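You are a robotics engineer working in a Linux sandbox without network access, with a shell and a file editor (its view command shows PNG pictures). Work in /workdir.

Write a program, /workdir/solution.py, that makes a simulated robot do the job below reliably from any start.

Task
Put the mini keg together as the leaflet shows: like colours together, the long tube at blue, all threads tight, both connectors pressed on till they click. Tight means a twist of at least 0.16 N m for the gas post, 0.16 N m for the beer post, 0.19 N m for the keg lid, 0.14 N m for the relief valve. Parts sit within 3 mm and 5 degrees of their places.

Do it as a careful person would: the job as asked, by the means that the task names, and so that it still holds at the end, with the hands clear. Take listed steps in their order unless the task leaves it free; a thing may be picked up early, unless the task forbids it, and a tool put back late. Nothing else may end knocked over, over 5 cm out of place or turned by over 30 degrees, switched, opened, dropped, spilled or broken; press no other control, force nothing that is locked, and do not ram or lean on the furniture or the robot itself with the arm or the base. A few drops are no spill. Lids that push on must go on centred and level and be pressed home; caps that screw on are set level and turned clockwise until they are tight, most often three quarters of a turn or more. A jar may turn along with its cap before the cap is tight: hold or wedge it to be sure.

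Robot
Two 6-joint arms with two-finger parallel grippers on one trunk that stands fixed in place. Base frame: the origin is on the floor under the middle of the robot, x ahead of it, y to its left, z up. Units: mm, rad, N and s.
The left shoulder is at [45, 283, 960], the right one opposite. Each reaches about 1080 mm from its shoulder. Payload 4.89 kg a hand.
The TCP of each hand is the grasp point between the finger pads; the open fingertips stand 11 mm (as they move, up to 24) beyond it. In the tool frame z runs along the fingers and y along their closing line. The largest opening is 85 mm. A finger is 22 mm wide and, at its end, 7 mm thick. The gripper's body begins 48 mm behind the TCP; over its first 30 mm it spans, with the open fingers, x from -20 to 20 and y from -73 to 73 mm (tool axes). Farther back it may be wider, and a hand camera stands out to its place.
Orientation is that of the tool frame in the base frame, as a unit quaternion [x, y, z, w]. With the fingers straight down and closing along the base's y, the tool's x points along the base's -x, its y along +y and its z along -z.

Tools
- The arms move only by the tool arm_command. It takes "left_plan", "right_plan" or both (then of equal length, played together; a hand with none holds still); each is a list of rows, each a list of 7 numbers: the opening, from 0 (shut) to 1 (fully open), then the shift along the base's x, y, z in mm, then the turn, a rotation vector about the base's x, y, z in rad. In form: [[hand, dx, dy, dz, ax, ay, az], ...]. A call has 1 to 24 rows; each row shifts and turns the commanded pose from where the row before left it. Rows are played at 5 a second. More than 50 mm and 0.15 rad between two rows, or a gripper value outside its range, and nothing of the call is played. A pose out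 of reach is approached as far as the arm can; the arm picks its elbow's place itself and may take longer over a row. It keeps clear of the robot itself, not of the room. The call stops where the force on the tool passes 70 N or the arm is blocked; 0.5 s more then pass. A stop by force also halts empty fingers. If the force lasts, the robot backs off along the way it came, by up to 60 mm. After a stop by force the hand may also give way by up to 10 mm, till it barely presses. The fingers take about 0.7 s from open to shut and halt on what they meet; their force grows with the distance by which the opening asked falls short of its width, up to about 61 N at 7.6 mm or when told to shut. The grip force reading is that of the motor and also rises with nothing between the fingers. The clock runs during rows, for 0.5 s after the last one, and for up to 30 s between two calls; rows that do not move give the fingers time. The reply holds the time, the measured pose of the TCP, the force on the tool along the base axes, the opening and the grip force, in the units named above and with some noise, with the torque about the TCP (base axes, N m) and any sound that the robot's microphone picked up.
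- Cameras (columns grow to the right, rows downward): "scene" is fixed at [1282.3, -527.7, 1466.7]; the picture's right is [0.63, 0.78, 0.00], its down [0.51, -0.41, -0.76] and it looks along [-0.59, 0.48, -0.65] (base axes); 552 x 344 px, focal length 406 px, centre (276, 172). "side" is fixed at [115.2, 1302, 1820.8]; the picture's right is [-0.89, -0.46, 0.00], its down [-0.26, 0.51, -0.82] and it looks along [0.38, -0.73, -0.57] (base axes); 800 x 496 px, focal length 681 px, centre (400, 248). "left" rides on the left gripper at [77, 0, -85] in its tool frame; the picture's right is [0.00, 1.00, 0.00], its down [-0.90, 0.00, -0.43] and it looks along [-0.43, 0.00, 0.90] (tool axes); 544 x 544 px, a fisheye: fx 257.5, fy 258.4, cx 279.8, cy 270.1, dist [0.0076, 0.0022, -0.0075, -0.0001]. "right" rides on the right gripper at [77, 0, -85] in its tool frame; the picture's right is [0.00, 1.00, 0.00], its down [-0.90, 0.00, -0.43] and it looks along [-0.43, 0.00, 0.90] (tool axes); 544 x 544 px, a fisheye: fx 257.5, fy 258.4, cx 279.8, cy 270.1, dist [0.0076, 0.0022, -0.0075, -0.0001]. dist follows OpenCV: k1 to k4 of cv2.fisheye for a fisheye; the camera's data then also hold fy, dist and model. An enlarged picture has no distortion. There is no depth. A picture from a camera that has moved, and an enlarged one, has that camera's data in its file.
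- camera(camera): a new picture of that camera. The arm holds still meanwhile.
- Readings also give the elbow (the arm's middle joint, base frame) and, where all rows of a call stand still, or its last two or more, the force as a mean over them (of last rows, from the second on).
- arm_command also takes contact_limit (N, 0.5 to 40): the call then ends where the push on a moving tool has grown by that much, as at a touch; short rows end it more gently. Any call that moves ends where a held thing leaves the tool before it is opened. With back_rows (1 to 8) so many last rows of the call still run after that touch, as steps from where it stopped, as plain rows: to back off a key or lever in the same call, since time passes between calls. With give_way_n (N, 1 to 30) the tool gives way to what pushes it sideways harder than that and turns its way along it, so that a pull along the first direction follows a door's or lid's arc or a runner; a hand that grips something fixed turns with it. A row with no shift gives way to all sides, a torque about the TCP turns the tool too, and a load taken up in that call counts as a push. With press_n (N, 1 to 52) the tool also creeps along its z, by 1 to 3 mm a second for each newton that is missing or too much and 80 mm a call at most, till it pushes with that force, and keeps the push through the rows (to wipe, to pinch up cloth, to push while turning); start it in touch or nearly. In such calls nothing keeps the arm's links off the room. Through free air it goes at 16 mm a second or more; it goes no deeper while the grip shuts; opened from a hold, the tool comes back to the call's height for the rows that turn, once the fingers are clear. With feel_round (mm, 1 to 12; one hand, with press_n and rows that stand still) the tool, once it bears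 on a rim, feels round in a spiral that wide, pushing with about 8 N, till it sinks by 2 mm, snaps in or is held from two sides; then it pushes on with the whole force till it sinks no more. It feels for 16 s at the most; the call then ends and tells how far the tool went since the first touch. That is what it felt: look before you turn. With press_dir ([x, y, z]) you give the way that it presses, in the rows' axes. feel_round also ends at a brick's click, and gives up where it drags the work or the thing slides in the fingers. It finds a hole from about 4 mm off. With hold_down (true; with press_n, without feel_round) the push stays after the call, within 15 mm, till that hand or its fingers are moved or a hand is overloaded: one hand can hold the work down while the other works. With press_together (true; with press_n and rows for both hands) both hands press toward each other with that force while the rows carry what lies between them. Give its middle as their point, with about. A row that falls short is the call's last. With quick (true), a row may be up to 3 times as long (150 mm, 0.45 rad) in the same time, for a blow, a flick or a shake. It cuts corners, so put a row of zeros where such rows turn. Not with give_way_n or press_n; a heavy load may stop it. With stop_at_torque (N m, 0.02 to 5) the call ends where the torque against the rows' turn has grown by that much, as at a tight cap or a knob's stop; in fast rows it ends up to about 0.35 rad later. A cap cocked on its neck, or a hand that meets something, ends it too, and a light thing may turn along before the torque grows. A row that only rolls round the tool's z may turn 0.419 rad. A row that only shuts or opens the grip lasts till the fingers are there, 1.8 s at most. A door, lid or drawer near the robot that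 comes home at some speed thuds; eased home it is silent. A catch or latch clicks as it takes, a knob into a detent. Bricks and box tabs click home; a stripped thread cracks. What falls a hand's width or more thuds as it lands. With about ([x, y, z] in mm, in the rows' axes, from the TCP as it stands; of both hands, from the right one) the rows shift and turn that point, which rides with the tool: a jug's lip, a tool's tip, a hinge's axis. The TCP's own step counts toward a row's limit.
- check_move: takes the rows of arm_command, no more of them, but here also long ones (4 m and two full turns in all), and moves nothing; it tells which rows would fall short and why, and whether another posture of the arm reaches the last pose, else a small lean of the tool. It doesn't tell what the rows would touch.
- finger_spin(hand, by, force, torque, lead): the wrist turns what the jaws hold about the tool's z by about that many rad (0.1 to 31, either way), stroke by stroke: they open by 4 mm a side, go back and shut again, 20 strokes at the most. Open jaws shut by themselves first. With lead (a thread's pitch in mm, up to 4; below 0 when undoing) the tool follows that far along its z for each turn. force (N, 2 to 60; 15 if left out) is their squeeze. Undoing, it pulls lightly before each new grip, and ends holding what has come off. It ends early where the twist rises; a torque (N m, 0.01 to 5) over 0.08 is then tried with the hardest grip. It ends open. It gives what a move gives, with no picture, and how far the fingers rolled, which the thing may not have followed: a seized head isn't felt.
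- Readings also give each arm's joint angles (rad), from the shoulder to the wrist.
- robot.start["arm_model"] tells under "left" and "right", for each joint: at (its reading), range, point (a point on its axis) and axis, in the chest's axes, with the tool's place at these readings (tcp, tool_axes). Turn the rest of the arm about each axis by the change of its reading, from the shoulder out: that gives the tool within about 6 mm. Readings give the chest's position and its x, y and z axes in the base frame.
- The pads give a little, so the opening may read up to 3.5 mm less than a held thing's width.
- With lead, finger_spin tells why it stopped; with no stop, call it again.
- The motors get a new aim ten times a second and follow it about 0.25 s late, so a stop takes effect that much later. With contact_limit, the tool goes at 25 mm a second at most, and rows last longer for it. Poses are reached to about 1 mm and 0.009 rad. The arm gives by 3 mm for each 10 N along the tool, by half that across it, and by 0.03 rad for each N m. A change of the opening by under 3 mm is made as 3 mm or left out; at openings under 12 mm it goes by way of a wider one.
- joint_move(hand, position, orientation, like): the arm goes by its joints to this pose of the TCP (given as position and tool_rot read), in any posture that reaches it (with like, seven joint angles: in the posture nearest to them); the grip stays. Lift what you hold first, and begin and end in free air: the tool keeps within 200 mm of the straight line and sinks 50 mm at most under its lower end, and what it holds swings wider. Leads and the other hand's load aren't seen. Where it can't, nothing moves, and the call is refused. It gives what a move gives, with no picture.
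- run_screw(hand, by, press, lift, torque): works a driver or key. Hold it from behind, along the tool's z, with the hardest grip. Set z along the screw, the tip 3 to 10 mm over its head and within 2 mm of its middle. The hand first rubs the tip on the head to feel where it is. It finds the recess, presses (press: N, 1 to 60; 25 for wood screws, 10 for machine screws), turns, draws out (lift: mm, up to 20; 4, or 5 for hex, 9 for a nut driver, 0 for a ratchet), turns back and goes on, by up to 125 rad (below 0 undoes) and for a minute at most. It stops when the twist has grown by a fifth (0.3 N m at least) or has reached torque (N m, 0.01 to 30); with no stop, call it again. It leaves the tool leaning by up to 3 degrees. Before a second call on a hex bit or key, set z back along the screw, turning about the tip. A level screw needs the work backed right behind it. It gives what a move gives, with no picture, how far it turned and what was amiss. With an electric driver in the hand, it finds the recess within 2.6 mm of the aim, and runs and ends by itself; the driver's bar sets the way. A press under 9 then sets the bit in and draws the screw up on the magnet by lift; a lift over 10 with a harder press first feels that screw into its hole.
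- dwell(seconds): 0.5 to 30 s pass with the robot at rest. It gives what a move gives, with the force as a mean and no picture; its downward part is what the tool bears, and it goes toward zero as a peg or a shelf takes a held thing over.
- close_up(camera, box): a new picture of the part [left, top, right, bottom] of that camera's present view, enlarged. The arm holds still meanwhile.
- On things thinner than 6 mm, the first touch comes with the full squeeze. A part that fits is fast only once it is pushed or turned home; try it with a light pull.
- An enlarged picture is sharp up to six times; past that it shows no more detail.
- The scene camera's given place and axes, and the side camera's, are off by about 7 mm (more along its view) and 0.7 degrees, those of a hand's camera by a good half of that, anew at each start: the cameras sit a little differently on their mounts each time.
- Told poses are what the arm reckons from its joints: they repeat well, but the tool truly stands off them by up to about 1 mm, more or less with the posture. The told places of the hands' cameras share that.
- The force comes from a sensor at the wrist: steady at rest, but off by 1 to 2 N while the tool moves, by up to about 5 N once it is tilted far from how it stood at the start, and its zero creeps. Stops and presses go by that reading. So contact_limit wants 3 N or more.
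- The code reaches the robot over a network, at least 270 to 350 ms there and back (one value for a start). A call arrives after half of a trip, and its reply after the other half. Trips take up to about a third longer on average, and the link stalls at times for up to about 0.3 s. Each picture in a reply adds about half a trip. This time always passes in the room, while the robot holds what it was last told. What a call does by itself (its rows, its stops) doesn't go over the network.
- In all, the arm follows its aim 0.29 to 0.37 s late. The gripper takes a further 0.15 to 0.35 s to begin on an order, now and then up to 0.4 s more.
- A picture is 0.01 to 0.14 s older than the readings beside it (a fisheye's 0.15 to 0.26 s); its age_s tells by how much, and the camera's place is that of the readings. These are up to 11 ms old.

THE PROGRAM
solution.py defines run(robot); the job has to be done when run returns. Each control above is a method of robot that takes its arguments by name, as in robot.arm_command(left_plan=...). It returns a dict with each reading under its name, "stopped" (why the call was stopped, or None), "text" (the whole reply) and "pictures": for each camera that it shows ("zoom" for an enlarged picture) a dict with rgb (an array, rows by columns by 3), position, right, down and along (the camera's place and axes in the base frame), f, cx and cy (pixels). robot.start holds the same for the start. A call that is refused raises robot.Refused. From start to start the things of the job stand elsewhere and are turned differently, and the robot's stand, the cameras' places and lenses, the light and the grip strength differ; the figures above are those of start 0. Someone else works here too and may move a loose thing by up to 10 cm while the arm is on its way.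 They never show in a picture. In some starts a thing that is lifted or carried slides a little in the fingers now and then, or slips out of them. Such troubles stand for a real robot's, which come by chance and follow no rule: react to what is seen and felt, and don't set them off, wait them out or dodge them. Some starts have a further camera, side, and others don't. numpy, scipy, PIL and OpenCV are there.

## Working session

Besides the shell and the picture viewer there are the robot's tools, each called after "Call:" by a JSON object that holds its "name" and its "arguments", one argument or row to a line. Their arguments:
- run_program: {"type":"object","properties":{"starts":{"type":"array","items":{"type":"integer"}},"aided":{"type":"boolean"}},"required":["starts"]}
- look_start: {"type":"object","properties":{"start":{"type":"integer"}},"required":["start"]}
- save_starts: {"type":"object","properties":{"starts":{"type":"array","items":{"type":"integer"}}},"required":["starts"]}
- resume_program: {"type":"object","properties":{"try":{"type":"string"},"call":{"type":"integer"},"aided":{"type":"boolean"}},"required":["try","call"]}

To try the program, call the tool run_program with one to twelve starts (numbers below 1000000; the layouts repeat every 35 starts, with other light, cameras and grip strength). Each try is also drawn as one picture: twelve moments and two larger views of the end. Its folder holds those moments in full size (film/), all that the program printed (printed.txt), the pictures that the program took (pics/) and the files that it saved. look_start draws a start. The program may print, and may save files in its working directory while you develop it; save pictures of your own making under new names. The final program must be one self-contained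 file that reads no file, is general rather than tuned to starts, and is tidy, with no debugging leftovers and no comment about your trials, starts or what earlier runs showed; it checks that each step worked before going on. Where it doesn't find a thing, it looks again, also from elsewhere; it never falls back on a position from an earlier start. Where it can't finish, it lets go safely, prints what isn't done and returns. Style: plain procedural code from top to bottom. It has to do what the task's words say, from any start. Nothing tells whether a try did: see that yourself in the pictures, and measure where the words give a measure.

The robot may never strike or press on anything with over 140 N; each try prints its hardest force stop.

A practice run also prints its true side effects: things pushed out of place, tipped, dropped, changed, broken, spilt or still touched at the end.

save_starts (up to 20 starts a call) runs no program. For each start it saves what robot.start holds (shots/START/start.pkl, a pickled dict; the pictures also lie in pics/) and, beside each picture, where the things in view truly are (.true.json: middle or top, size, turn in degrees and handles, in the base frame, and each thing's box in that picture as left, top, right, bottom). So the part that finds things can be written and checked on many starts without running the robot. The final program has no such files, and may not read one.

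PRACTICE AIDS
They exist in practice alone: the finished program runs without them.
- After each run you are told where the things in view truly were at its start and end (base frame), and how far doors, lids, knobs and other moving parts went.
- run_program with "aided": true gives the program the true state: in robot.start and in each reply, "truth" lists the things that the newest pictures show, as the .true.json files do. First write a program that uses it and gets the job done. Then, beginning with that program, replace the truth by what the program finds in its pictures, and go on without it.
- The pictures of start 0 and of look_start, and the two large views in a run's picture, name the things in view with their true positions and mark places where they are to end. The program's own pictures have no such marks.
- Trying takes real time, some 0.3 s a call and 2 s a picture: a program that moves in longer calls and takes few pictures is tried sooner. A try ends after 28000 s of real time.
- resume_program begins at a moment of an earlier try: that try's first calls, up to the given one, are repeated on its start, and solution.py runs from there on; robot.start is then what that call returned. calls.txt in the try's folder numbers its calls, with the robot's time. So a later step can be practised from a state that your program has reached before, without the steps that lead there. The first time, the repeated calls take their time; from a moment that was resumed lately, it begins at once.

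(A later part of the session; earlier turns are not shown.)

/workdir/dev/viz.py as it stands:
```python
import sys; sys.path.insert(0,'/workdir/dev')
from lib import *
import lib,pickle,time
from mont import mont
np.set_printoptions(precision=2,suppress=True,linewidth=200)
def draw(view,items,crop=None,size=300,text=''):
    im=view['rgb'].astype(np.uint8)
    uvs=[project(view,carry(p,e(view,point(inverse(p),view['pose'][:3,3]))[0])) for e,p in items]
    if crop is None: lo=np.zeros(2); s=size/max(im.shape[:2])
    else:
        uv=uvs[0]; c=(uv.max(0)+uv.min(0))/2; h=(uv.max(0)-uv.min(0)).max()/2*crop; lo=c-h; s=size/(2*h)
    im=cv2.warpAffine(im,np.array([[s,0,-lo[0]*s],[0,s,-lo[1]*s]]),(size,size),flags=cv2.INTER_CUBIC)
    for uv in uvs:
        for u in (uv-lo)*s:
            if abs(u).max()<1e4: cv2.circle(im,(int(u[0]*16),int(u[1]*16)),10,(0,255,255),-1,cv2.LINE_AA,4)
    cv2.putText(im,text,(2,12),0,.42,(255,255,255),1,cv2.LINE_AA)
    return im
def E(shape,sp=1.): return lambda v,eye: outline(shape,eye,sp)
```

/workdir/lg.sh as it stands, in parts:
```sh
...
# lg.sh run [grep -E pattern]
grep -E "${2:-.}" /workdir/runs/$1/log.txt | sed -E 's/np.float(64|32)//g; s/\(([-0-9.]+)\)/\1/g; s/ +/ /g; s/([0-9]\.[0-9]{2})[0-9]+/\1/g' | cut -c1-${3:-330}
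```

Call:
{"name": "run_program", "arguments": {
  "starts": [0,1,2,3,4,5,6,7,8,9,10,11],
  "aided": true
}}

```text
start 0: the program ran to its end; ended at 1615 s after 607 calls; force stops 0; side effects: none; picture: runs/023_start0/film.png
truly, at the start (base frame, mm): mini keg middle [779.0, 29.0, 817.0], turned 40.0 degrees; short dip tube middle [917.0, 303.0, 770.0], turned 114.0 degrees; poppet middle [632.0, 366.0, 745.0], turned -21.0 degrees; long dip tube middle [867.0, -308.0, 819.0], turned -91.0 degrees; poppet middle [821.0, -223.0, 754.0], turned 96.0 degrees; gas post middle [945.0, 352.0, 753.0], turned -22.0 degrees; gas connector middle [667.0, 299.0, 759.0], turned -128.0 degrees; beer post middle [650.0, -161.0, 753.0], turned 114.0 degrees; beer connector middle [666.0, -358.0, 756.0], turned -118.0 degrees; keg lid middle [779.0, 240.0, 764.0], turned -52.0 degrees; relief valve middle [957.0, -271.0, 753.0], turned -53.0 degrees; gas fitting board middle [793.0, 295.0, 753.0], turned -86.0 degrees; beer fitting board middle [778.0, -266.0, 762.0], turned -91.0 degrees
truly, at the end (base frame, mm): mini keg middle [769.0, 46.0, 817.0], turned 33.0 degrees; short dip tube middle [750.0, -9.0, 875.0], turned -163.0 degrees; poppet middle [750.0, -9.0, 906.0], turned 85.0 degrees; long dip tube middle [827.0, 40.0, 826.0], turned 123.0 degrees; poppet middle [827.0, 40.0, 906.0], turned 40.0 degrees; gas post middle [750.0, -9.0, 904.0], turned -54.0 degrees; gas connector middle [744.0, -1.0, 925.0], turned 33.0 degrees; beer post middle [827.0, 41.0, 903.0], turned -173.0 degrees; beer connector middle [822.0, 49.0, 925.0], turned 33.0 degrees; keg lid middle [754.0, 70.0, 896.0], turned -64.0 degrees; relief valve middle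 [754.0, 70.0, 914.0], turned 169.0 degrees; kitchen scale tare button middle [365.0, -664.0, 839.0], slid to -0.0 (shut 0.0, open 2.0); kitchen scale middle [420.0, -750.0, 829.0], turned 180.0 degrees; sponge middle [660.0, -690.0, 836.0], turned 0.0 degrees
truly, parts that move: kitchen scale tare button slides from 0 (shut) to 2 (open) mm: -0 at the start, -0 to -0 on the way, -0 at the end; pizza box lid turns from 90 (shut) to 0 (open) degrees: 0 at the start, 0 to 0 on the way, 0 at the end; pizza box left lid wing turns from 90 (shut) to 0 (open) degrees: 0 at the start, 0 to 0 on the way, 0 at the end; pizza box right lid wing turns from 90 (shut) to 0 (open) degrees: 0 at the start, 0 to 0 on the way, 0 at the end; pizza box left side turns from 90 (shut) to 0 (open) degrees: 0 at the start, 0 to 0 on the way, 0 at the end

start 1: the program ran to its end; ended at 1558 s after 641 calls; force stops 0; side effects: none; picture: runs/023_start1/film.png
truly, at the start (base frame, mm): mini keg middle [776.0, 6.0, 817.0], turned 78.0 degrees; short dip tube middle [920.0, 316.0, 761.0], turned 98.0 degrees; poppet middle [699.0, 418.0, 755.0], turned -10.0 degrees; long dip tube middle [909.0, -322.0, 819.0], turned -88.0 degrees; poppet middle [833.0, -230.0, 754.0], turned 67.0 degrees; gas post middle [842.0, 305.0, 763.0], turned -142.0 degrees; gas connector middle [659.0, 239.0, 758.0], turned -113.0 degrees; beer post middle [757.0, -167.0, 753.0], turned 67.0 degrees; beer connector middle [797.0, -346.0, 760.0], turned 65.0 degrees; keg lid middle [716.0, 370.0, 764.0], turned 89.0 degrees; relief valve middle [773.0, -281.0, 762.0], turned 43.0 degrees; gas fitting board middle [773.0, 334.0, 753.0], turned -88.0 degrees; beer fitting board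 middle [818.0, -285.0, 762.0], turned -88.0 degrees
truly, at the end (base frame, mm): mini keg middle [777.0, 6.0, 817.0], turned 77.0 degrees; short dip tube middle [802.0, -47.0, 875.0], turned -118.0 degrees; poppet middle [802.0, -47.0, 906.0], turned -12.0 degrees; long dip tube middle [823.0, 43.0, 826.0], turned 18.0 degrees; poppet middle [823.0, 43.0, 906.0], turned 51.0 degrees; gas post middle [802.0, -47.0, 903.0], turned 77.0 degrees; gas connector middle [793.0, -45.0, 925.0], turned 76.0 degrees; beer post middle [823.0, 42.0, 904.0], turned 78.0 degrees; beer connector middle [813.0, 45.0, 925.0], turned 78.0 degrees; keg lid middle [750.0, 12.0, 896.0], turned 55.0 degrees; relief valve middle [750.0, 12.0, 914.0], turned 70.0 degrees; kitchen scale tare button middle [365.0, -664.0, 839.0], slid to -0.0 (shut 0.0, open 2.0); kitchen scale middle [420.0, -750.0, 829.0], turned 180.0 degrees; sponge middle [660.0, -690.0, 836.0], turned 0.0 degrees
truly, parts that move: kitchen scale tare button slides from 0 (shut) to 2 (open) mm: -0 at the start, -0 to -0 on the way, -0 at the end

start 2: the program ran to its end; ended at 613 s after 297 calls; force stops 0; side effects: none; picture: runs/023_start2/film.png
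truly, at the start (base frame, mm): mini keg middle [792.0, 50.0, 817.0], turned -171.0 degrees; short dip tube middle [801.0, 215.0, 745.0], turned 127.0 degrees; poppet middle [658.0, 330.0, 754.0], turned -8.0 degrees; long dip tube middle [878.0, -322.0, 819.0], turned -88.0 degrees; poppet middle [902.0, -349.0, 754.0], turned -78.0 degrees; gas post middle [845.0, 447.0, 753.0], turned 92.0 degrees; gas connector middle [705.0, 280.0, 760.0], turned 20.0 degrees; beer post middle [810.0, -281.0, 762.0], turned -30.0 degrees; beer connector middle [667.0, -204.0, 756.0], turned 55.0 degrees; keg lid middle [899.0, 288.0, 764.0], turned -133.0 degrees; relief valve middle [644.0, -330.0, 753.0], turned 113.0 degrees; beer fitting board middle [786.0, -285.0, 762.0], turned -88.0 degrees; gas fitting board middle [771.0, 331.0, 753.0], turned -92.0 degrees
truly, at the end (base frame, mm): mini keg middle [792.0, 50.0, 817.0], turned -171.0 degrees; short dip tube middle [832.0, 92.0, 875.0], turned -101.0 degrees; poppet middle [810.0, 93.0, 885.0], turned -31.0 degrees; long dip tube middle [741.0, 78.0, 826.0], turned -67.0 degrees; poppet middle [902.0, -349.0, 754.0], turned -78.0 degrees; gas post middle [845.0, 447.0, 753.0], turned 92.0 degrees; gas connector middle [705.0, 280.0, 760.0], turned 20.0 degrees; beer post middle [810.0, -281.0, 762.0], turned -30.0 degrees; beer connector middle [667.0, -204.0, 756.0], turned 55.0 degrees; keg lid middle [899.0, 288.0, 764.0], turned -133.0 degrees; relief valve middle [644.0, -330.0, 753.0], turned 113.0 degrees; kitchen scale tare button middle [365.0, -664.0, 839.0], slid to -0.0 (shut 0.0, open 2.0); kitchen scale middle [420.0, -750.0, 829.0], turned 180.0 degrees; sponge middle [660.0, -690.0, 836.0], turned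 0.0 degrees
truly, parts that move: kitchen scale tare button slides from 0 (shut) to 2 (open) mm: -0 at the start, -0 to -0 on the way, -0 at the end; pizza box left side turns from 90 (shut) to 0 (open) degrees: 0 at the start, 0 to 0 on the way, 0 at the end

start 3: the program ran to its end; ended at 1545 s after 584 calls; force stops 0; side effects: none; picture: runs/023_start3/film.png
truly, at the start (base frame, mm): mini keg middle [744.0, 16.0, 817.0], turned 146.0 degrees; short dip tube middle [841.0, 327.0, 770.0], turned -70.0 degrees; poppet middle [922.0, 248.0, 755.0], turned 51.0 degrees; long dip tube middle [864.0, -343.0, 819.0], turned -107.0 degrees; poppet middle [746.0, -192.0, 754.0], turned 93.0 degrees; gas post middle [924.0, 298.0, 753.0], turned -17.0 degrees; gas connector middle [665.0, 299.0, 760.0], turned -177.0 degrees; beer post middle [929.0, -330.0, 753.0], turned -21.0 degrees; beer connector middle [661.0, -230.0, 757.0], turned 105.0 degrees; keg lid middle [685.0, 372.0, 764.0], turned 66.0 degrees; relief valve middle [755.0, -351.0, 762.0], turned -124.0 degrees; gas fitting board middle [772.0, 319.0, 753.0], turned -90.0 degrees; beer fitting board middle [790.0, -279.0, 762.0], turned -107.0 degrees
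truly, at the end (base frame, mm): mini keg middle [745.0, 16.0, 817.0], turned 146.0 degrees; short dip tube middle [803.0, 20.0, 875.0], turned -150.0 degrees; poppet middle [803.0, 20.0, 906.0], turned -3.0 degrees; long dip tube middle [727.0, 72.0, 826.0], turned -85.0 degrees; poppet middle [728.0, 71.0, 906.0], turned 173.0 degrees; gas post middle [803.0, 20.0, 904.0], turned 143.0 degrees; gas connector middle [797.0, 12.0, 925.0], turned 145.0 degrees; beer post middle [727.0, 72.0, 903.0], turned -180.0 degrees; beer connector middle [722.0, 64.0, 925.0], turned 145.0 degrees; keg lid middle [729.0, -7.0, 896.0], turned 37.0 degrees; relief valve middle [729.0, -7.0, 914.0], turned -109.0 degrees; kitchen scale tare button middle [365.0, -664.0, 839.0], slid to -0.0 (shut 0.0, open 2.0); kitchen scale middle [420.0, -750.0, 829.0], turned 180.0 degrees; sponge middle [660.0, -690.0, 836.0], turned 0.0 degrees
truly, parts that move: kitchen scale tare button slides from 0 (shut) to 2 (open) mm: -0 at the start, -0 to -0 on the way, -0 at the end

start 4: the program ran to its end; ended at 1483 s after 584 calls; force stops 1, the hardest at 77 N; side effects: none; picture: runs/023_start4/film.png
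truly, at the start (base frame, mm): mini keg middle [761.0, 35.0, 817.0], turned -138.0 degrees; short dip tube middle [825.0, 423.0, 761.0], turned -57.0 degrees; poppet middle [815.0, 353.0, 754.0], turned -83.0 degrees; long dip tube middle [887.0, -318.0, 819.0], turned -90.0 degrees; poppet middle [908.0, -348.0, 754.0], turned -155.0 degrees; gas post middle [869.0, 416.0, 753.0], turned 97.0 degrees; gas connector middle [722.0, 356.0, 759.0], turned 59.0 degrees; beer post middle [755.0, -173.0, 753.0], turned 71.0 degrees; beer connector middle [687.0, -197.0, 758.0], turned 56.0 degrees; keg lid middle [728.0, 270.0, 764.0], turned -36.0 degrees; relief valve middle [637.0, -350.0, 753.0], turned -65.0 degrees
truly, at the end (base frame, mm): mini keg middle [762.0, 34.0, 817.0], turned -139.0 degrees; short dip tube middle [773.0, 92.0, 875.0], turned 95.0 degrees; long dip tube middle [704.0, 31.0, 826.0], turned -62.0 degrees; poppet middle [705.0, 30.0, 906.0], turned 173.0 degrees; gas post middle [773.0, 92.0, 904.0], turned 135.0 degrees; gas connector middle [780.0, 84.0, 925.0], turned -141.0 degrees; beer post middle [704.0, 31.0, 903.0], turned -1.0 degrees; beer connector middle [710.0, 24.0, 925.0], turned -139.0 degrees; keg lid middle [781.0, 13.0, 896.0], turned -39.0 degrees; relief valve middle [781.0, 13.0, 914.0], turned -44.0 degrees; kitchen scale tare button middle [365.0, -664.0, 839.0], slid to -0.0 (shut 0.0, open 2.0); kitchen scale middle [420.0, -750.0, 829.0], turned 180.0 degrees; sponge middle [660.0, -690.0, 836.0], turned 0.0 degrees
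truly, parts that move: kitchen scale tare button slides from 0 (shut) to 2 (open) mm: -0 at the start, -0 to -0 on the way, -0 at the end

start 5: the program ran to its end; ended at 1467 s after 557 calls; force stops 0; side effects: none; picture: runs/023_start5/film.png
truly, at the start (base frame, mm): mini keg middle [805.0, 85.0, 817.0], turned -136.0 degrees; short dip tube middle [894.0, 369.0, 770.0], turned 43.0 degrees; poppet middle [864.0, 414.0, 754.0], turned -158.0 degrees; long dip tube middle [862.0, -318.0, 819.0], turned -90.0 degrees; poppet middle [805.0, -179.0, 755.0], turned 85.0 degrees; gas post middle [727.0, 267.0, 762.0], turned -148.0 degrees; gas connector middle [772.0, 440.0, 751.0], turned 109.0 degrees; beer post middle [745.0, -169.0, 753.0], turned 127.0 degrees; beer connector middle [739.0, -316.0, 760.0], turned -122.0 degrees; keg lid middle [644.0, 313.0, 762.0], turned -81.0 degrees; relief valve middle [677.0, -242.0, 762.0], turned 105.0 degrees; beer fitting board middle [772.0, -279.0, 762.0], turned -90.0 degrees; gas fitting board middle [781.0, 330.0, 753.0], turned -86.0 degrees; sponge middle [660.0, -690.0, 836.0], turned 0.0 degrees
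truly, at the end (base frame, mm): mini keg middle [808.0, 77.0, 817.0], turned -140.0 degrees; short dip tube middle [821.0, 134.0, 875.0], turned -147.0 degrees; long dip tube middle [750.0, 75.0, 826.0], turned 170.0 degrees; poppet middle [751.0, 75.0, 906.0], turned -44.0 degrees; gas post middle [821.0, 134.0, 903.0], turned 48.0 degrees; gas connector middle [827.0, 126.0, 925.0], turned -140.0 degrees; beer post middle [750.0, 75.0, 904.0], turned 122.0 degrees; beer connector middle [756.0, 68.0, 925.0], turned -141.0 degrees; keg lid middle [826.0, 55.0, 896.0], turned -94.0 degrees; relief valve middle [826.0, 55.0, 914.0], turned -25.0 degrees; kitchen scale tare button middle [365.0, -664.0, 839.0], slid to -0.0 (shut 0.0, open 2.0); kitchen scale middle [420.0, -750.0, 829.0], turned 180.0 degrees; sponge middle [660.0, -690.0, 836.0], turned 0.0 degrees
truly, parts that move: kitchen scale tare button slides from 0 (shut) to 2 (open) mm: -0 at the start, -0 to -0 on the way, -0 at the end

start 6: the program ran to its end; ended at 1544 s after 579 calls; force stops 0; side effects: none; picture: runs/023_start6/film.png
truly, at the start (base frame, mm): mini keg middle [812.0, -16.0, 817.0], turned -1.0 degrees; short dip tube middle [825.0, 248.0, 761.0], turned 17.0 degrees; poppet middle [638.0, 377.0, 755.0], turned -22.0 degrees; long dip tube middle [869.0, -322.0, 819.0], turned -82.0 degrees; poppet middle [706.0, -177.0, 755.0], turned -30.0 degrees; gas post middle [761.0, 332.0, 763.0], turned -13.0 degrees; gas connector middle [699.0, 332.0, 760.0], turned -89.0 degrees; beer post middle [829.0, -344.0, 763.0], turned 45.0 degrees; beer connector middle [727.0, -350.0, 760.0], turned -164.0 degrees; keg lid middle [840.0, 305.0, 764.0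], turned 110.0 degrees; relief valve middle [672.0, -271.0, 762.0], turned 173.0 degrees; gas fitting board middle [816.0, 369.0, 753.0], turned -74.0 degrees; beer fitting board middle [774.0, -295.0, 762.0], turned -82.0 degrees
truly, at the end (base frame, mm): mini keg middle [791.0, -25.0, 817.0], turned -1.0 degrees; short dip tube middle [745.0, -61.0, 875.0], turned -75.0 degrees; poppet middle [746.0, -61.0, 906.0], turned -63.0 degrees; long dip tube middle [837.0, -62.0, 826.0], turned 21.0 degrees; poppet middle [837.0, -61.0, 906.0], turned -171.0 degrees; gas post middle [745.0, -61.0, 904.0], turned -128.0 degrees; gas connector middle [745.0, -50.0, 925.0], turned -2.0 degrees; beer post middle [837.0, -62.0, 904.0], turned -139.0 degrees; beer connector middle [837.0, -52.0, 925.0], turned 0.0 degrees; keg lid middle [792.0, 3.0, 896.0], turned 86.0 degrees; relief valve middle [792.0, 3.0, 914.0], turned -163.0 degrees; kitchen scale tare button middle [365.0, -664.0, 839.0], slid to -0.0 (shut 0.0, open 2.0); kitchen scale middle [420.0, -750.0, 829.0], turned 180.0 degrees; sponge middle [660.0, -690.0, 836.0], turned 0.0 degrees
truly, parts that move: kitchen scale tare button slides from 0 (shut) to 2 (open) mm: -0 at the start, -0 to -0 on the way, -0 at the end

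start 7: the program ran to its end; ended at 803 s after 405 calls; force stops 0; side effects: wj beer poppet on the floor; picture: runs/023_start7/film.png
truly, at the start (base frame, mm): mini keg middle [845.0, 4.0, 817.0], turned 162.0 degrees; short dip tube middle [933.0, 378.0, 770.0], turned 53.0 degrees; poppet middle [908.0, 361.0, 754.0], turned -80.0 degrees; long dip tube middle [943.0, -278.0, 819.0], turned -85.0 degrees; poppet middle [862.0, -184.0, 754.0], turned 108.0 degrees; gas post middle [706.0, 372.0, 756.0], turned 124.0 degrees; gas connector middle [703.0, 281.0, 755.0], turned -177.0 degrees; beer post middle [824.0, -230.0, 763.0], turned -21.0 degrees; beer connector middle [741.0, -305.0, 760.0], turned -21.0 degrees; keg lid middle [861.0, 248.0, 764.0], turned 76.0 degrees; relief valve middle [891.0, -362.0, 753.0], turned 150.0 degrees; gas fitting board middle [853.0, 301.0, 753.0], turned -83.0 degrees; beer fitting board middle [850.0, -246.0, 762.0], turned -85.0 degrees
truly, at the end (base frame, mm): mini keg middle [779.0, 33.0, 817.0], turned 162.0 degrees; short dip tube middle [834.0, 54.0, 875.0], turned 26.0 degrees; poppet middle [835.0, 54.0, 906.0], turned -21.0 degrees; long dip tube middle [746.0, 81.0, 826.0], turned 25.0 degrees; poppet middle [703.0, 178.0, 5.0], turned 7.0 degrees; gas post middle [706.0, 372.0, 756.0], turned 127.0 degrees; gas connector middle [703.0, 281.0, 755.0], turned -177.0 degrees; beer post middle [822.0, -235.0, 762.0], turned -117.0 degrees; beer connector middle [742.0, -305.0, 760.0], turned -21.0 degrees; keg lid middle [861.0, 248.0, 764.0], turned 76.0 degrees; relief valve middle [891.0, -362.0, 753.0], turned 150.0 degrees; kitchen scale tare button middle [415.0, -664.0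, 839.0], slid to -0.0 (shut 0.0, open 2.0); kitchen scale middle [470.0, -750.0, 829.0], turned 180.0 degrees
truly, parts that move: kitchen scale tare button slides from 0 (shut) to 2 (open) mm: -0 at the start, -0 to -0 on the way, -0 at the end; pizza box left lid wing turns from 90 (shut) to 0 (open) degrees: 0 at the start, 0 to 0 on the way, 0 at the end; pizza box left back ear turns from 90 (shut) to 0 (open) degrees: 0 at the start, 0 to 0 on the way, 0 at the end

start 8: the program ran to its end; ended at 1844 s after 753 calls; force stops 0; side effects: none; picture: runs/023_start8/film.png
truly, at the start (base frame, mm): mini keg middle [803.0, 40.0, 817.0], turned 59.0 degrees; short dip tube middle [893.0, 247.0, 770.0], turned -130.0 degrees; poppet middle [734.0, 325.0, 754.0], turned 77.0 degrees; long dip tube middle [909.0, -375.0, 819.0], turned -96.0 degrees; poppet middle [789.0, -244.0, 754.0], turned 84.0 degrees; gas post middle [917.0, 297.0, 762.0], turned -133.0 degrees; gas connector middle [676.0, 370.0, 756.0], turned -162.0 degrees; beer post middle [954.0, -252.0, 756.0], turned 50.0 degrees; beer connector middle [729.0, -252.0, 759.0], turned 56.0 degrees; keg lid middle [830.0, 266.0, 764.0], turned -26.0 degrees; relief valve middle [732.0, -345.0, 762.0], turned -83.0 degrees; gas fitting board middle [821.0, 322.0, 753.0], turned -93.0 degrees
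truly, at the end (base frame, mm): mini keg middle [783.0, 46.0, 817.0], turned 59.0 degrees; short dip tube middle [790.0, -12.0, 875.0], turned 13.0 degrees; poppet middle [791.0, -13.0, 906.0], turned 104.0 degrees; long dip tube middle [837.0, 67.0, 826.0], turned -60.0 degrees; poppet middle [836.0, 66.0, 906.0], turned -65.0 degrees; gas post middle [790.0, -12.0, 904.0], turned -165.0 degrees; gas connector middle [782.0, -7.0, 925.0], turned 59.0 degrees; beer post middle [837.0, 67.0, 904.0], turned 8.0 degrees; beer connector middle [829.0, 72.0, 925.0], turned 60.0 degrees; keg lid middle [759.0, 60.0, 896.0], turned -42.0 degrees; relief valve middle [759.0, 60.0, 914.0], turned -51.0 degrees; kitchen scale tare button middle [415.0, -714.0, 839.0], slid to -0.0 (shut 0.0, open 2.0)
truly, parts that move: kitchen scale tare button slides from 0 (shut) to 2 (open) mm: -0 at the start, -0 to -0 on the way, -0 at the end; pizza box left side turns from 90 (shut) to 0 (open) degrees: 0 at the start, 0 to 0 on the way, 0 at the end

start 9: the program ran to its end; ended at 1558 s after 628 calls; force stops 0; side effects: none; picture: runs/023_start9/film.png
truly, at the start (base frame, mm): mini keg middle [798.0, -15.0, 817.0], turned 107.0 degrees; short dip tube middle [875.0, 369.0, 770.0], turned -170.0 degrees; poppet middle [775.0, 372.0, 754.0], turned -40.0 degrees; long dip tube middle [866.0, -340.0, 819.0], turned -86.0 degrees; poppet middle [896.0, -327.0, 754.0], turned -54.0 degrees; gas post middle [924.0, 309.0, 763.0], turned 166.0 degrees; gas connector middle [683.0, 355.0, 760.0], turned 112.0 degrees; beer post middle [651.0, -379.0, 763.0], turned 82.0 degrees; beer connector middle [733.0, -223.0, 756.0], turned 56.0 degrees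; keg lid middle [671.0, 219.0, 761.0], turned -116.0 degrees; relief valve middle [923.0, -239.0, 753.0], turned 40.0 degrees; gas fitting board middle [793.0, 298.0, 753.0], turned -90.0 degrees; beer fitting board middle [773.0, -307.0, 762.0], turned -86.0 degrees
truly, at the end (base frame, mm): mini keg middle [787.0, -25.0, 817.0], turned 106.0 degrees; short dip tube middle [834.0, -59.0, 875.0], turned 28.0 degrees; poppet middle [834.0, -59.0, 906.0], turned 1.0 degrees; long dip tube middle [808.0, 29.0, 826.0], turned -115.0 degrees; poppet middle [808.0, 28.0, 906.0], turned 81.0 degrees; gas post middle [834.0, -59.0, 904.0], turned 91.0 degrees; gas connector middle [825.0, -62.0, 925.0], turned 106.0 degrees; beer post middle [808.0, 29.0, 904.0], turned -54.0 degrees; beer connector middle [799.0, 26.0, 925.0], turned 106.0 degrees; keg lid middle [760.0, -33.0, 896.0], turned -119.0 degrees; relief valve middle [760.0, -33.0, 914.0], turned 56.0 degrees; kitchen scale tare button middle [365.0, -714.0, 839.0], slid to -0.0 (shut 0.0, open 2.0)
truly, parts that move: kitchen scale tare button slides from 0 (shut) to 2 (open) mm: -0 at the start, -0 to -0 on the way, -0 at the end

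start 10: the program ran to its end; ended at 1566 s after 581 calls; force stops 0; side effects: none; picture: runs/023_start10/film.png
truly, at the start (base frame, mm): mini keg middle [799.0, 1.0, 817.0], turned 109.0 degrees; short dip tube middle [875.0, 371.0, 770.0], turned -161.0 degrees; poppet middle [734.0, 239.0, 755.0], turned -173.0 degrees; long dip tube middle [857.0, -311.0, 819.0], turned -94.0 degrees; poppet middle [806.0, -267.0, 754.0], turned -69.0 degrees; gas post middle [944.0, 364.0, 753.0], turned 2.0 degrees; gas connector middle [773.0, 409.0, 760.0], turned 123.0 degrees; beer post middle [737.0, -276.0, 763.0], turned -144.0 degrees; beer connector middle [654.0, -228.0, 759.0], turned 120.0 degrees; keg lid middle [659.0, 288.0, 761.0], turned -124.0 degrees; relief valve middle [764.0, -193.0, 762.0], turned 178.0 degrees; beer fitting board middle [770.0, -265.0, 762.0], turned -94.0 degrees; gas fitting board middle [778.0, 363.0, 753.0], turned -88.0 degrees; sponge middle [660.0, -690.0, 836.0], turned 0.0 degrees
truly, at the end (base frame, mm): mini keg middle [773.0, -14.0, 817.0], turned 103.0 degrees; short dip tube middle [819.0, -51.0, 875.0], turned -180.0 degrees; long dip tube middle [798.0, 39.0, 826.0], turned 3.0 degrees; poppet middle [798.0, 39.0, 906.0], turned 76.0 degrees; gas post middle [819.0, -51.0, 903.0], turned 70.0 degrees; gas connector middle [809.0, -53.0, 925.0], turned 102.0 degrees; beer post middle [799.0, 38.0, 904.0], turned 135.0 degrees; beer connector middle [789.0, 37.0, 925.0], turned 102.0 degrees; keg lid middle [746.0, -20.0, 896.0], turned -145.0 degrees; relief valve middle [746.0, -20.0, 914.0], turned -163.0 degrees; kitchen scale tare button middle [365.0, -664.0, 839.0], slid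 to -0.0 (shut 0.0, open 2.0); kitchen scale middle [420.0, -750.0, 829.0], turned 180.0 degrees; sponge middle [660.0, -690.0, 836.0], turned 0.0 degrees
truly, parts that move: kitchen scale tare button slides from 0 (shut) to 2 (open) mm: -0 at the start, -0 to -0 on the way, -0 at the end; pizza box left back ear turns from 90 (shut) to 0 (open) degrees: 0 at the start, 0 to 0 on the way, 0 at the end; pizza box left side turns from 90 (shut) to 0 (open) degrees: 0 at the start, 0 to 0 on the way, 0 at the end

start 11: the program ran to its end; ended at 1603 s after 638 calls; force stops 0; side effects: wj beer poppet on the floor; picture: runs/023_start11/film.png
truly, at the start (base frame, mm): mini keg middle [852.0, -36.0, 817.0], turned 149.0 degrees; short dip tube middle [935.0, 319.0, 770.0], turned -73.0 degrees; poppet middle [938.0, 270.0, 754.0], turned 31.0 degrees; long dip tube middle [920.0, -360.0, 819.0], turned -90.0 degrees; poppet middle [753.0, -224.0, 745.0], turned 1.0 degrees; gas post middle [828.0, 295.0, 762.0], turned -160.0 degrees; gas connector middle [722.0, 368.0, 756.0], turned -159.0 degrees; beer post middle [868.0, -201.0, 753.0], turned -126.0 degrees; beer connector middle [735.0, -297.0, 760.0], turned -111.0 degrees; keg lid middle [918.0, 193.0, 762.0], turned -42.0 degrees; relief valve middle [736.0, -410.0, 753.0], turned 168.0 degrees; gas fitting board middle [813.0, 284.0, 753.0], turned -90.0 degrees
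truly, at the end (base frame, mm): mini keg middle [835.0, -39.0, 817.0], turned 146.0 degrees; short dip tube middle [893.0, -35.0, 875.0], turned -152.0 degrees; poppet middle [893.0, -35.0, 906.0], turned 28.0 degrees; long dip tube middle [817.0, 16.0, 826.0], turned -70.0 degrees; poppet middle [287.0, 198.0, 5.0], turned 105.0 degrees; gas post middle [893.0, -35.0, 904.0], turned 50.0 degrees; gas connector middle [888.0, -43.0, 925.0], turned 145.0 degrees; beer post middle [817.0, 16.0, 903.0], turned 10.0 degrees; beer connector middle [811.0, 8.0, 925.0], turned 145.0 degrees; keg lid middle [820.0, -63.0, 896.0], turned -80.0 degrees; relief valve middle [820.0, -63.0, 914.0], turned -86.0 degrees; kitchen scale tare button middle [415.0, -714.0, 839.0], slid to -0.0 (shut 0.0, open 2.0)
truly, parts that move: kitchen scale tare button slides from 0 (shut) to 2 (open) mm: -0 at the start, -0 to -0 on the way, -0 at the end; pizza box lid flap turns from 90 (shut) to 0 (open) degrees: 0 at the start, 0 to 0 on the way, 0 at the end; pizza box left side turns from 90 (shut) to 0 (open) degrees: 0 at the start, 0 to 0 on the way, 0 at the end
```

```bash
cd /workdir && cp solution.py dev/sol_023.py; for s in 0 1 2 3 4 5 6 7 8 9 10 11; do echo "== $s: $(grep -E "DONE|FAILED|DROPPED|NOT SEATED|KEG LOST|Stopped|Trace|Error|twist|False$" runs/023_start$s/log.txt | grep -v pressed | sed -E 's/DONE (.)[a-z]* ?(.{0,3}).*/+\1\2/; s/ *twist [a-z ]+/t/; s/ *plan .*False/stage/' | tr '\n' ';' | tr -s ' ')"; done
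```

```text
== 0: +stub;+ltub;+gpop;stage;+bpop;t0.29 13;+gpos;t0.34 6;+bpos;t0.37 13;+l;stage;t0.24 19;+v;+gcon;+bcon;
== 1: +stub; SET FAILED;+ltub;+gpop;+bpop;t0.36 28;+gpos;t0.29 16;+bpos;t0.38 23;+l;t0.24 25;+v;+gcon;+bcon;
== 2: +stub;+ltub; NOT SEATED;Stopped: the gas poppet cannot be found. Not done: gas poppet, beer poppet, gas post, beer post, lid, valve, gas connector, beer connector.;
== 3: +stub;+ltub;+gpop;stage;+bpop;t0.29 10;+gpos;t0.31 25;+bpos;t0.34 15;+l;t0.25 21;+v;+gcon;+bcon;
== 4: +stub;+ltub;+gpop;+bpop;t0.28 12;+gpos;t0.28 14;+bpos;t0.34 12;+l;t0.31 25;+v;+gcon;+bcon;
== 5: +stub;+ltub;+gpop;+bpop;t0.42 22;+gpos;t0.28 8;+bpos;t0.33 12;+l;t0.24 14;+v;+gcon;+bcon;
== 6: +stub;+ltub;+gpop;+bpop;t0.3 39;+gpos;t0.29 10;+bpos;t0.35 13;+l;t0.24 8;+v;+gcon;+bcon;
== 7: +stub; SET FAILED; SET FAILED;+ltub;+gpop;stage; SET FAILED; SET FAILED;Stopped: there is no place to put the beer poppet down. Not done: beer poppet, gas post, beer post, lid, valve, gas connector, beer connector.;
== 8: +stub;+ltub;stage; DROPPED;stage;+gpop; NOT SEATED;stage;+bpop;t0.28 6;+gpos;stage; SET FAILED; SET FAILED; DROPPED;stage;t0.28 9;+bpos;t0.33 15;+l;t0.25 15;+v; TAKE FAILED; DROPPED;+gcon;+bcon;
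== 9: +stub;+ltub;+gpop; TAKE FAILED; TAKE FAILED; TAKE FAILED;stage;+bpop;t0.28 19;+gpos;t0.28 11;+bpos; SET FAILED; SET FAILED; DROPPED;t0.35 12;+l;t0.29 13;+v;+gcon;+bcon;
== 10: +stub;+ltub;+gpop;+bpop;t0.31 31;+gpos;t0.32 14;+bpos;t0.35 9;+l;t0.26 15;+v;+gcon;+bcon;
== 11: +stub;+ltub;stage;+gpop;stage;+bpop;t0.28 14;+gpos;t0.36 6;+bpos;t0.33 19;+l;t0.27 21;+v;+gcon;+bcon;
```

```bash
cd /workdir && for s in 2 7; do echo == $s; sed -n '/DONE long/,$p' runs/023_start$s/log.txt | sed -E 's/np.float64//g; s/ +/ /g' | cut -c1-150 | head -40; done; echo == 11;  sed -n '/DONE gas poppet/,/DONE beer post/p' runs/023_start11/log.txt | sed -E 's/np.float64//g; s/ +/ /g' | cut -c1-150
```

```text
== 2
DONE long tube
gas poppet 169 347.3
 inspect gas poppet [(0.2), (0.12), (0.12)] 0.37 [658.44 329.91 753.63] -0.2
 plan left 80 9.4 1.0 True
 still there gas poppet 0.4 0.66 [-0.23 0.19 -0.17]
 gripped gas poppet 9.2 [0.4, 0.2, 0.6] [ 0.18 -0.44 0.75]
 in hand gas poppet 0.32 0.32 [0.68 0.12 1.85] [-0.08 4.19 -0.4 ]
 setting 3.9 75.31070757800362
 in hand gas poppet 0.32 0.32 [0. 0. 0.19] [-0.02 0.67 -0.08]
 keg 0.23 [ 0.43 0.15 -0.03]
 lowered gas poppet False 12.7 [-0.14 -0.09 13.45] 0.3
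 on seat gas poppet 0.34 [-0.48 -0.07 0.01] 0.06 [-1.59 3.05 9.54] 8.1 -160.2
 TRUE poppet2 [-24.51 -39.65 145. ] 90 140.0 [-2. 11.] keg [792.0, 50.0, 817.0] -171.0 call 199
 NOT SEATED
gas poppet 199 407.8
 inspect gas poppet [(0.14), (0.06), (0.05)] 0.22 [ 562.66 -138.44 744.74] -0.6
 inspect gas poppet [(0.07), (0.04), (0.03)] 0.13 [ 522.18 -105.68 749.08] 1.9
 inspect gas poppet [(0.09), (0.06), (0.05)] 0.2 [583.62 168.22 742.45] -4.0
 inspect gas poppet [(0.07), (0.07), (0.05)] 0.23 [455.79 200.79 742.45] -5.4
 inspect gas poppet [(0.15), (0.1), (0.06)] 0.32 [423.92 146.24 745.4 ] -0.8
 inspect gas poppet [(0.21), (0.01), (0.0)] 0.37 [717.45 252.15 748.9 ] 0.4
 inspect gas poppet [(0.14), (0.06), (0.05)] 0.22 [ 545.59 -447.74 748.17] 1.1
Stopped: the gas poppet cannot be found. Not done: gas poppet, beer poppet, gas post, beer post, lid, valve, gas connector, beer connector.
== 7
DONE long tube
gas poppet 275 557.4
 inspect gas poppet [(0.25)] 0.35 [908.24 362.13 752.46] -1.7
 plan left 55 9.4 2.8 True
 still there gas poppet 0.39 0.69 [ 0.2 -0.79 0.26]
 gripped gas poppet 9.3 [0.3, 1.8, 0.3] [-0.29 0.08 0.37]
 in hand gas poppet 0.29 0.29 [0.62 0.28 0.93] [-0.25 3.94 -0.36]
 setting 1.5 50.89810865788572
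 in hand gas poppet 0.33 0.33 [0.17 0.15 0.17] [-0.53 0.99 -0.65]
 keg 0.35 [-0. -0.18 -0.08]
 lowered gas poppet True 8.7 [ 0.03 0.26 11.69] 0.3
 on seat gas poppet 0.33 [-0.05 0.04 0.34] 0.38 [-0.46 -0.45 11.55] 0.6 99.8
 TRUE poppet2 [-45.82 -36.97 166. ] 0 -183.0 [11. 41.] keg [780.0, 33.0, 817.0] 162.0 call 303
DONE gas poppet
beer poppet 303 612.3
 inspect beer poppet [(0.25), (0.01)] 0.35 [ 861.99 -183.89 753.23] -0.5
 plan right -90 9.4 0.6 False
 still there beer poppet 0.36 0.85 [-0.03 -0.28 -0.48]
 gripped beer poppet 9.3 [-0.9, 0.3, -0.3] [ 0.04 -0.14 0.18]
 in hand beer poppet 0.38 0.38 [ 0.3 -0.23 0.04] [-0. 1.52 -0.08]
beer poppet 322 663.0
 inspect beer poppet [(0.24), (0.04)] 0.35 [ 757.63 -212.78 754.14] 0.3
 plan right 55 9.4 2.8 True
 still there beer poppet 0.41 0.79 [ 0.19 -0.07 -0.09]
 gripped beer poppet 9.3 [-1.4, 1.6, -0.2] [ 0.12 -0.27 0.16]
 in hand beer poppet 0.27 0.36 [ 3.52 0.05 -0.25] [-0.05 17.32 -0.06]
 setting 2.1 37.56591419972281
 in hand beer poppet 0.33 0.33 [0.22 0.3 0.13] [ 0.46 -0.72 0.36]
 keg 0.28 [-0.68 0.3 0.01]
 lowered beer poppet True 8.7 [-0.25 -0.31 20.2 ] 0.4
 lowered beer poppet True 8.7 [ 1.19 0.44 19.82] 0.3
 lowered beer poppet True 8.7 [ 0.95 1.19 15.7 ] 0.4
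 lowered beer poppet True 8.7 [-0.55 1.39 16. ] 0.4
 lowered beer poppet True 8.7 [-0.8 0.26 17.91] 0.2
 lowered beer poppet True 8.7 [-0.97 -1.09 20.15] 0.2
 lowered beer poppet True 8.7 [ 0.03 -1.19 20.25] 0.2
 SET FAILED
 setting 2.1 38.285991444983935
 in hand beer poppet 0.32 0.32 [-0.07 0.46 0. ] [-0.46 -0.41 -0.36]
 keg 0.28 [0.21 0.15 0.02]
== 11
DONE gas poppet
beer poppet 210 442.0
 inspect beer poppet [(0.25), (0.01)] 0.34 [ 752.94 -223.12 744.35] -0.5
 plan right -90 9.4 0.6 False
 still there beer poppet 0.38 0.77 [ 0.27 -0.57 -0.62]
 gripped beer poppet 9.3 [1.3, -0.1, 0.0] [-0.54 -0.06 -0.73]
 in hand beer poppet 0.38 0.38 [ 0.73 -0.17 0.53] [ 0. 1.28 -0.03]
beer poppet 230 491.4
 inspect beer poppet [(0.24)] 0.35 [ 813.78 -359.44 752.7 ] -1.1
 plan right 80 9.4 1.0 True
 still there beer poppet 0.35 0.74 [-0.13 -0.3 -0.44]
 gripped beer poppet 9.3 [1.1, -0.2, -0.5] [-0.48 0.29 -0.05]
 in hand beer poppet 0.36 0.36 [ 1.07 -0.02 2.15] [0. 4.19 0.02]
 setting 4.2 75.91715999247222
 in hand beer poppet 0.32 0.32 [-0.2 -0.18 -0.86] [-0.02 -2.84 -0.09]
 keg 0.31 [ 0.1 -0.12 0.01]
 lowered beer poppet False 12.7 [-0.05 0.26 13.38] 0.1
 on seat beer poppet 0.38 [ 0.33 0.4 -0.16] 0.36 [ 0.32 -0.25 11.36] 0.8 -169.8
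 TRUE poppet4 [ 46.33 -36.33 166. ] 0 -277.0 [11. 41.] keg [767.0, -41.0, 817.0] 149.0 call 261
DONE beer poppet
gas post 261 546.2
 inspect gas post [(0.31), (0.04)] 0.4 [827.8 296.45 760.63] -2.2
 plan left 45 27.4 0.8 True
 still there gas post 0.38 0.62 [-0.38 0.27 -1.54]
 gripped gas post 27.3 [-3.0, 1.1, -3.9] [ 0.06 0.28 -0.06]
 in hand gas post 0.2 0.2 [ 0.63 -0.2 0.36] [ 0.19 -2.12 0.18]
 setting 1.2 46.70526946013019
 in hand gas post 0.3 0.3 [0.52 0.68 0.66] [-0.44 1.68 -0.46]
 keg 0.33 [ 0. 0.13 -0.08]
 lowered gas post True 3.5 [-0.3 0.3 6.5] 0.5
 on seat gas post 0.35 [ 0.34 0.35 -0.15] 0.44 [0.05 0.05 6.44] 0.1 99.0
 TRUE gas post [-46.11 -35.87 168. ] 0 -102.0 [ 6. 49.] keg [767.0, -41.0, 817.0] 149.0 call 292
 keg 0.33 [-0.95 -0.71 -0.26]
 TRUE gas post [-46.11 -35.87 164. ] 0 -79.0 [ 2. 45.] keg [767.0, -40.0, 817.0] 149.0 call 300
 twist gas post 0.28 14
 on seat gas post 0.32 [0.68 0.21 0.15] 0.42 [0.18 0.08 2.16] 0.2 98.9
 TRUE gas post [-46.63 -35.02 164. ] 0 -97.0 [ 2. 45.] keg [767.0, -40.0, 817.0] 149.0 call 326
DONE gas post
beer post 326 749.7
 inspect beer post [(0.35)] 0.44 [ 867.91 -200.4 751.56] -2.2
 plan right 70 27.4 0.7 True
 still there beer post 0.46 0.77 [-0.39 -0.03 -1.85]
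 gripped beer post 26.1 [0.7, -0.3, 3.1] [-0.08 0.29 2.53]
 in hand beer post 0.37 0.37 [ 0.94 -0.57 1.14] [ 0.38 -0.36 1.03]
 setting 2.6 70.27271426619009
 in hand beer post 0.46 0.46 [ 0.19 -0.35 0.22] [0.1 0.51 0.3 ]
 keg 0.32 [0.08 0.16 0.02]
 lowered beer post False 8.5 [-0.05 -0.07 7.84] 0.4
 on seat beer post 0.39 [0.17 0.09 0.46] 0.44 [0.01 0.06 6.29] 0.1 -150.3
 TRUE beer post [ 45.81 -35.47 168. ] 0 -136.0 [ 6. 49.] keg [767.0, -40.0, 817.0] 149.0 call 356
 keg 0.36 [-0.47 0.05 -0.05]
 TRUE beer post [ 46.05 -36.12 164. ] 0 -134.0 [ 2. 45.] keg [764.0, -43.0, 817.0] 145.0 call 363
 twist beer post 0.36 6
 on seat beer post 0.32 [-2.94 -1.62 0.26] 0.41 [-0.02 0.01 1.78] 0.2 -150.2
 TRUE beer post [ 46.87 -35.55 163. ] 0 -136.0 [ 2. 45.] keg [764.0, -42.0, 817.0] 145.0 call 380
DONE beer post
```

```bash
cd /workdir && echo 11; grep -n "heard" runs/023_start11/calls.log | cut -c1-260; echo; sed -n 340,352p runs/023_start11/calls.log | cut -c1-220; echo 4; grep -m1 -B4 -A1 "passed its limit" runs/023_start4/calls.log | cut -c1-330; for s in 0 1 2 3 4 5 6 7 8 9 10; do echo -n "$s: "; grep "heard" runs/023_start$s/calls.log | sed -E 's/^([0-9]+) .*heard: ([a-z ]+).*/\1 \2/' | tr '\n' ';'; echo; done
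```

```text
11
362:362 920.4 finge {hand: right by: 25 lead: 1.5} -> p[745.7 15.3 910.0] f[0.9 -0.73 -0.19] t[0.01 0.06 0.01] w38.3 j0.60 heard: thud thud thud | fingers rolled: 19.513 | strokes: 10 | stopped: it turns too hard or the strokes slip at about 0.71 N m
566:566 1453.7 arm_c {press_n: 42} r x12 o13.0 [0. 0. 0.] [0. 0. 0.] -> p[821.8 -38.4 941.3] f[-2.08 -0.85 38.31] t[-0.07 0.17 0.01] w26.1 j-0.65 heard: snap
612:612 1543.7 arm_c {press_n: 30} r x12 o13.0 [0. 0. 0.] [0. 0. 0.] -> p[746.3 14.9 942.9] f[-2.31 -0.19 26.29] t[-0.13 0.17 0.01] w26.1 j-0.55 heard: snap

340 783.7 arm_c r x24 o18.4 [-229.5 65.7 99. ] [-1.62 -0.16 1.71] -> p[641.2 -144.3 923.8] f[1.1 0.9 -0.8] t[-0.11 0.06 -0.15] w26.1 j-1.38
341 788.5 arm_c r x19 o18.4 [ 74.8 144.1 36.1] [-1.16 0.05 0.58] -> p[716.8 -0.7 959.8] f[1.9 2.14 -0.28] t[-0.11 0.12 -0.26] w26.1 j-2.71
342 close {camera: right box: [193 207 367 381]}
343 790.5 arm_c r x3 o18.4 [ 5.8 22. -1. ] [-0. 0.01 0. ] -> p[722.3 21.0 958.7] f[1.3 1.0 -0.3] t[-0.08 0.12 -0.18] w26.1 j-2.69
344 792.6 arm_c {contact_limit: 5} r x6 o18.4 [ 0. 0. -18.] [0. 0. 0.] -> p[722.4 20.7 941.0] f[1.5 1.75 -0.31] t[-0.13 0.1 -0.31] w26.1 j-2.69
345 close {camera: right box: [210 272 344 406]}
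346 close {camera: right box: [234 212 437 416]}
347 795.2 arm_c r x2 o18.4 [ 0.3 0.9 -4.1] [0. 0. 0.] -> p[722.8 21.8 937.1] f[1.2 1.4 -0.2] t[-0.1 0.11 -0.22] w26.1 j-2.69
348 800.9 arm_c {contact_limit: 4} r x24 o18.4 [ 0. 0. -28.1] [0. 0. 0.] -> p[722.6 21.7 908.2] f[1.3 1.1 -0.2] t[-0.09 0.12 -0.18] w26.1 j-2.69
349 803.2 arm_c {contact_limit: 4} r x7 o18.4 [ 0. 0. -8.2] [0. 0. 0.] -> p[722.7 21.5 900.2] f[1.8 1.7 -0.1] t[-0.09 0.16 -0.27] w26.1 j-2.69
350 804.9 arm_c r x3 o37.4 [0. 0. 0.] [0. 0. 0.] -> p[722.6 21.5 900.1] f[1.73 1.6 0.19] t[-0.09 0.13 -0.27] w37.1 j-2.69
351 806.8 arm_c r x5 o37.4 [-24.5 8. 36.9] [ 0.01 -0. -0.01] -> p[697.6 29.6 937.2] f[1.7 1.3 -0.3] t[-0.09 0.07 -0.25] w37.1 j-2.65
352 809.0 arm_c r x6 o37.4 [-42.3 0.8 25.3] [ 0.42 0.26 -0.01] -> p[655.6 31.1 961.8] f[1.13 0.91 -0.7] t[-0.09 0.12 -0.1] w37.1 j-2.18
4
526 1353.9 arm_c l x2 o13.0 [0. 0. 0.] [-0. 0. -0.04] -> p[773.6 91.1 949.4] f[-0.6 -0.4 -0.4] t[0.02 -0.09 0.22] w26.1 j-0.59
527 1357.3 arm_c {press_n: 15} l x12 o13.0 [0. 0. 0.] [0. 0. 0.] -> p[773.6 91.1 949.4] f[-2.62 0.76 14.06] t[0.01 -0.01 0.1] w26.1 j-0.59
528 1360.7 arm_c {press_n: 30} l x12 o13.0 [0. 0. 0.] [0. 0. 0.] -> p[773.6 91.1 949.2] f[-4.93 1.82 28.6] t[0.06 0.07 0.06] w26.1 j-0.59
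529 1364.1 arm_c {press_n: 42} l x12 o13.0 [0. 0. 0.] [0. 0. 0.] -> p[773.7 90.9 947.0] f[-5.54 1.72 40.01] t[0.09 0.03 0.03] w26.1 j-0.59
530 1365.8 arm_c {press_n: 52} l x12 o13.0 [0. 0. 0.] [0. 0. 0.] -> p[773.5 91.4 942.0] f[-6.91 2.66 46.92] t[0.01 -0.08 0.01] w26.1 j-0.60 heard: snap | stops so far: 1 the hardest at 77 N | stopped in row 5 (left hand): the force on the tool passed its limit at 77 N (the readings are from after the stop); the commanded pose is
531 1368.2 arm_c l x3 o36.1 [0. 0. 0.] [0. 0. 0.] -> p[773.4 91.5 942.0] f[-0.7 0.1 -0.5] t[0.0 -0.12 0.01] w36.7 j-0.60 stops so far: 1 the hardest at 77 N
0: 552 snap;599 snap;
1: 586 snap;633 snap;
2: 
3: 530 snap;576 snap;
4: 530 snap ;576 snap ;
5: 503 snap;549 snap;
6: 526 snap;571 snap;
7: 403 thud thud;404 thud;
8: 263 thud;428 thud ;697 snap;745 snap;
9: 575 snap;620 snap;
10: 525 snap;573 snap;
```

```bash
cd /workdir && sed -n 186,196p runs/023_start2/calls.log | cut -c1-220; cat kept.py; ls runs/023_start11 | head -20; ls runs/023_start11/film
```

```text
186 close {camera: left box: [205 230 358 383]}
187 390.9 arm_c l x3 o0.4 [ 11.1 -20.8 -0.5] [-0. 0.01 -0. ] -> p[811.9 81.4 945.0] f[3.3 2.9 4.9] t[-0.53 0.77 -0.15] w9.2 j-2.76
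188 393.0 arm_c {contact_limit: 5} l x6 o0.4 [ 0. 0. -18.] [0. 0. 0.] -> p[811.9 81.6 926.6] f[2.03 2.76 5.18] t[-0.57 0.76 -0.23] w9.2 j-2.76
189 close {camera: left box: [213 264 349 400]}
190 close {camera: left box: [175 260 458 544]}
191 395.5 arm_c l x2 o0.4 [-0.6 -0. -3.9] [0. 0. 0.] -> p[811.2 81.1 922.7] f[2.6 2.6 5.0] t[-0.53 0.75 -0.14] w9.2 j-2.76
192 397.8 arm_c {contact_limit: 4} l x7 o0.4 [ 0. 0. -7.3] [0. 0. 0.] -> p[811.2 81.5 916.1] f[2.6 2.6 6.0] t[-0.6 0.87 -0.16] w9.2 j-2.76
193 399.7 arm_c l x3 o19.4 [0. 0. 0.] [0. 0. 0.] -> p[811.2 81.5 916.2] f[2.62 2.85 5.82] t[-0.6 0.86 -0.18] w19.7 j-2.76
194 401.7 arm_c l x5 o19.4 [-23.9 -12.9 35.9] [-0. 0.01 -0. ] -> p[786.6 68.4 951.7] f[2.4 3.1 4.9] t[-0.54 0.73 -0.23] w19.7 j-2.73
195 404.0 arm_c l x7 o19.4 [-38.4 8. 3.1] [-0.47 0.3 -0.18] -> p[748.3 76.6 954.7] f[1.59 2.52 2.74] t[-0.33 0.45 -0.29] w19.7 j-2.39
196 close {camera: left box: [206 165 348 306]}
import sys; sys.path.insert(0,'/workdir/dev')
from viz import *
import glob,os
# usage: kept.py size cols run:pattern[:from:to] ...
if os.path.exists('pics/m.png'): os.remove('pics/m.png')
ims=[]
for a in sys.argv[3:]:
    r,pat,*rng=a.split(':'); L=[]
    for f in sorted(glob.glob(f'runs/{r}/keep*.pkl')):
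        v=pickle.load(open(f,'rb'))
        if any(p in v['tag'] for p in pat.split(',')): L.append((f,v))
    if rng: L=L[int(rng[0]):int(rng[1]) if len(rng)>1 else None]
    for f,v in L: ims.append(draw(v,[(E(v['shape'],2),v['fit'])],None,int(sys.argv[1]),f"{r[9:]} {f[-7:-4]} {v['tag']}"))
mont('pics/m.png',ims,int(sys.argv[2]))
calls.log
calls.txt
cell0079.pkl
cell0127.pkl
cell0159.pkl
cell0210.pkl
cell0261.pkl
cell0326.pkl
cell0380.pkl
cell0452.pkl
cell0524.pkl
cell0573.pkl
cell0619.pkl
film
film.png
keep001.pkl
keep002.pkl
keep003.pkl
keep004.pkl
keep005.pkl
00_0s.png
01_50s.png
02_147s.png
03_237s.png
04_354s.png
05_523s.png
06_751s.png
07_921s.png
08_1102s.png
09_1297s.png
10_1524s.png
11_1603s.png
```

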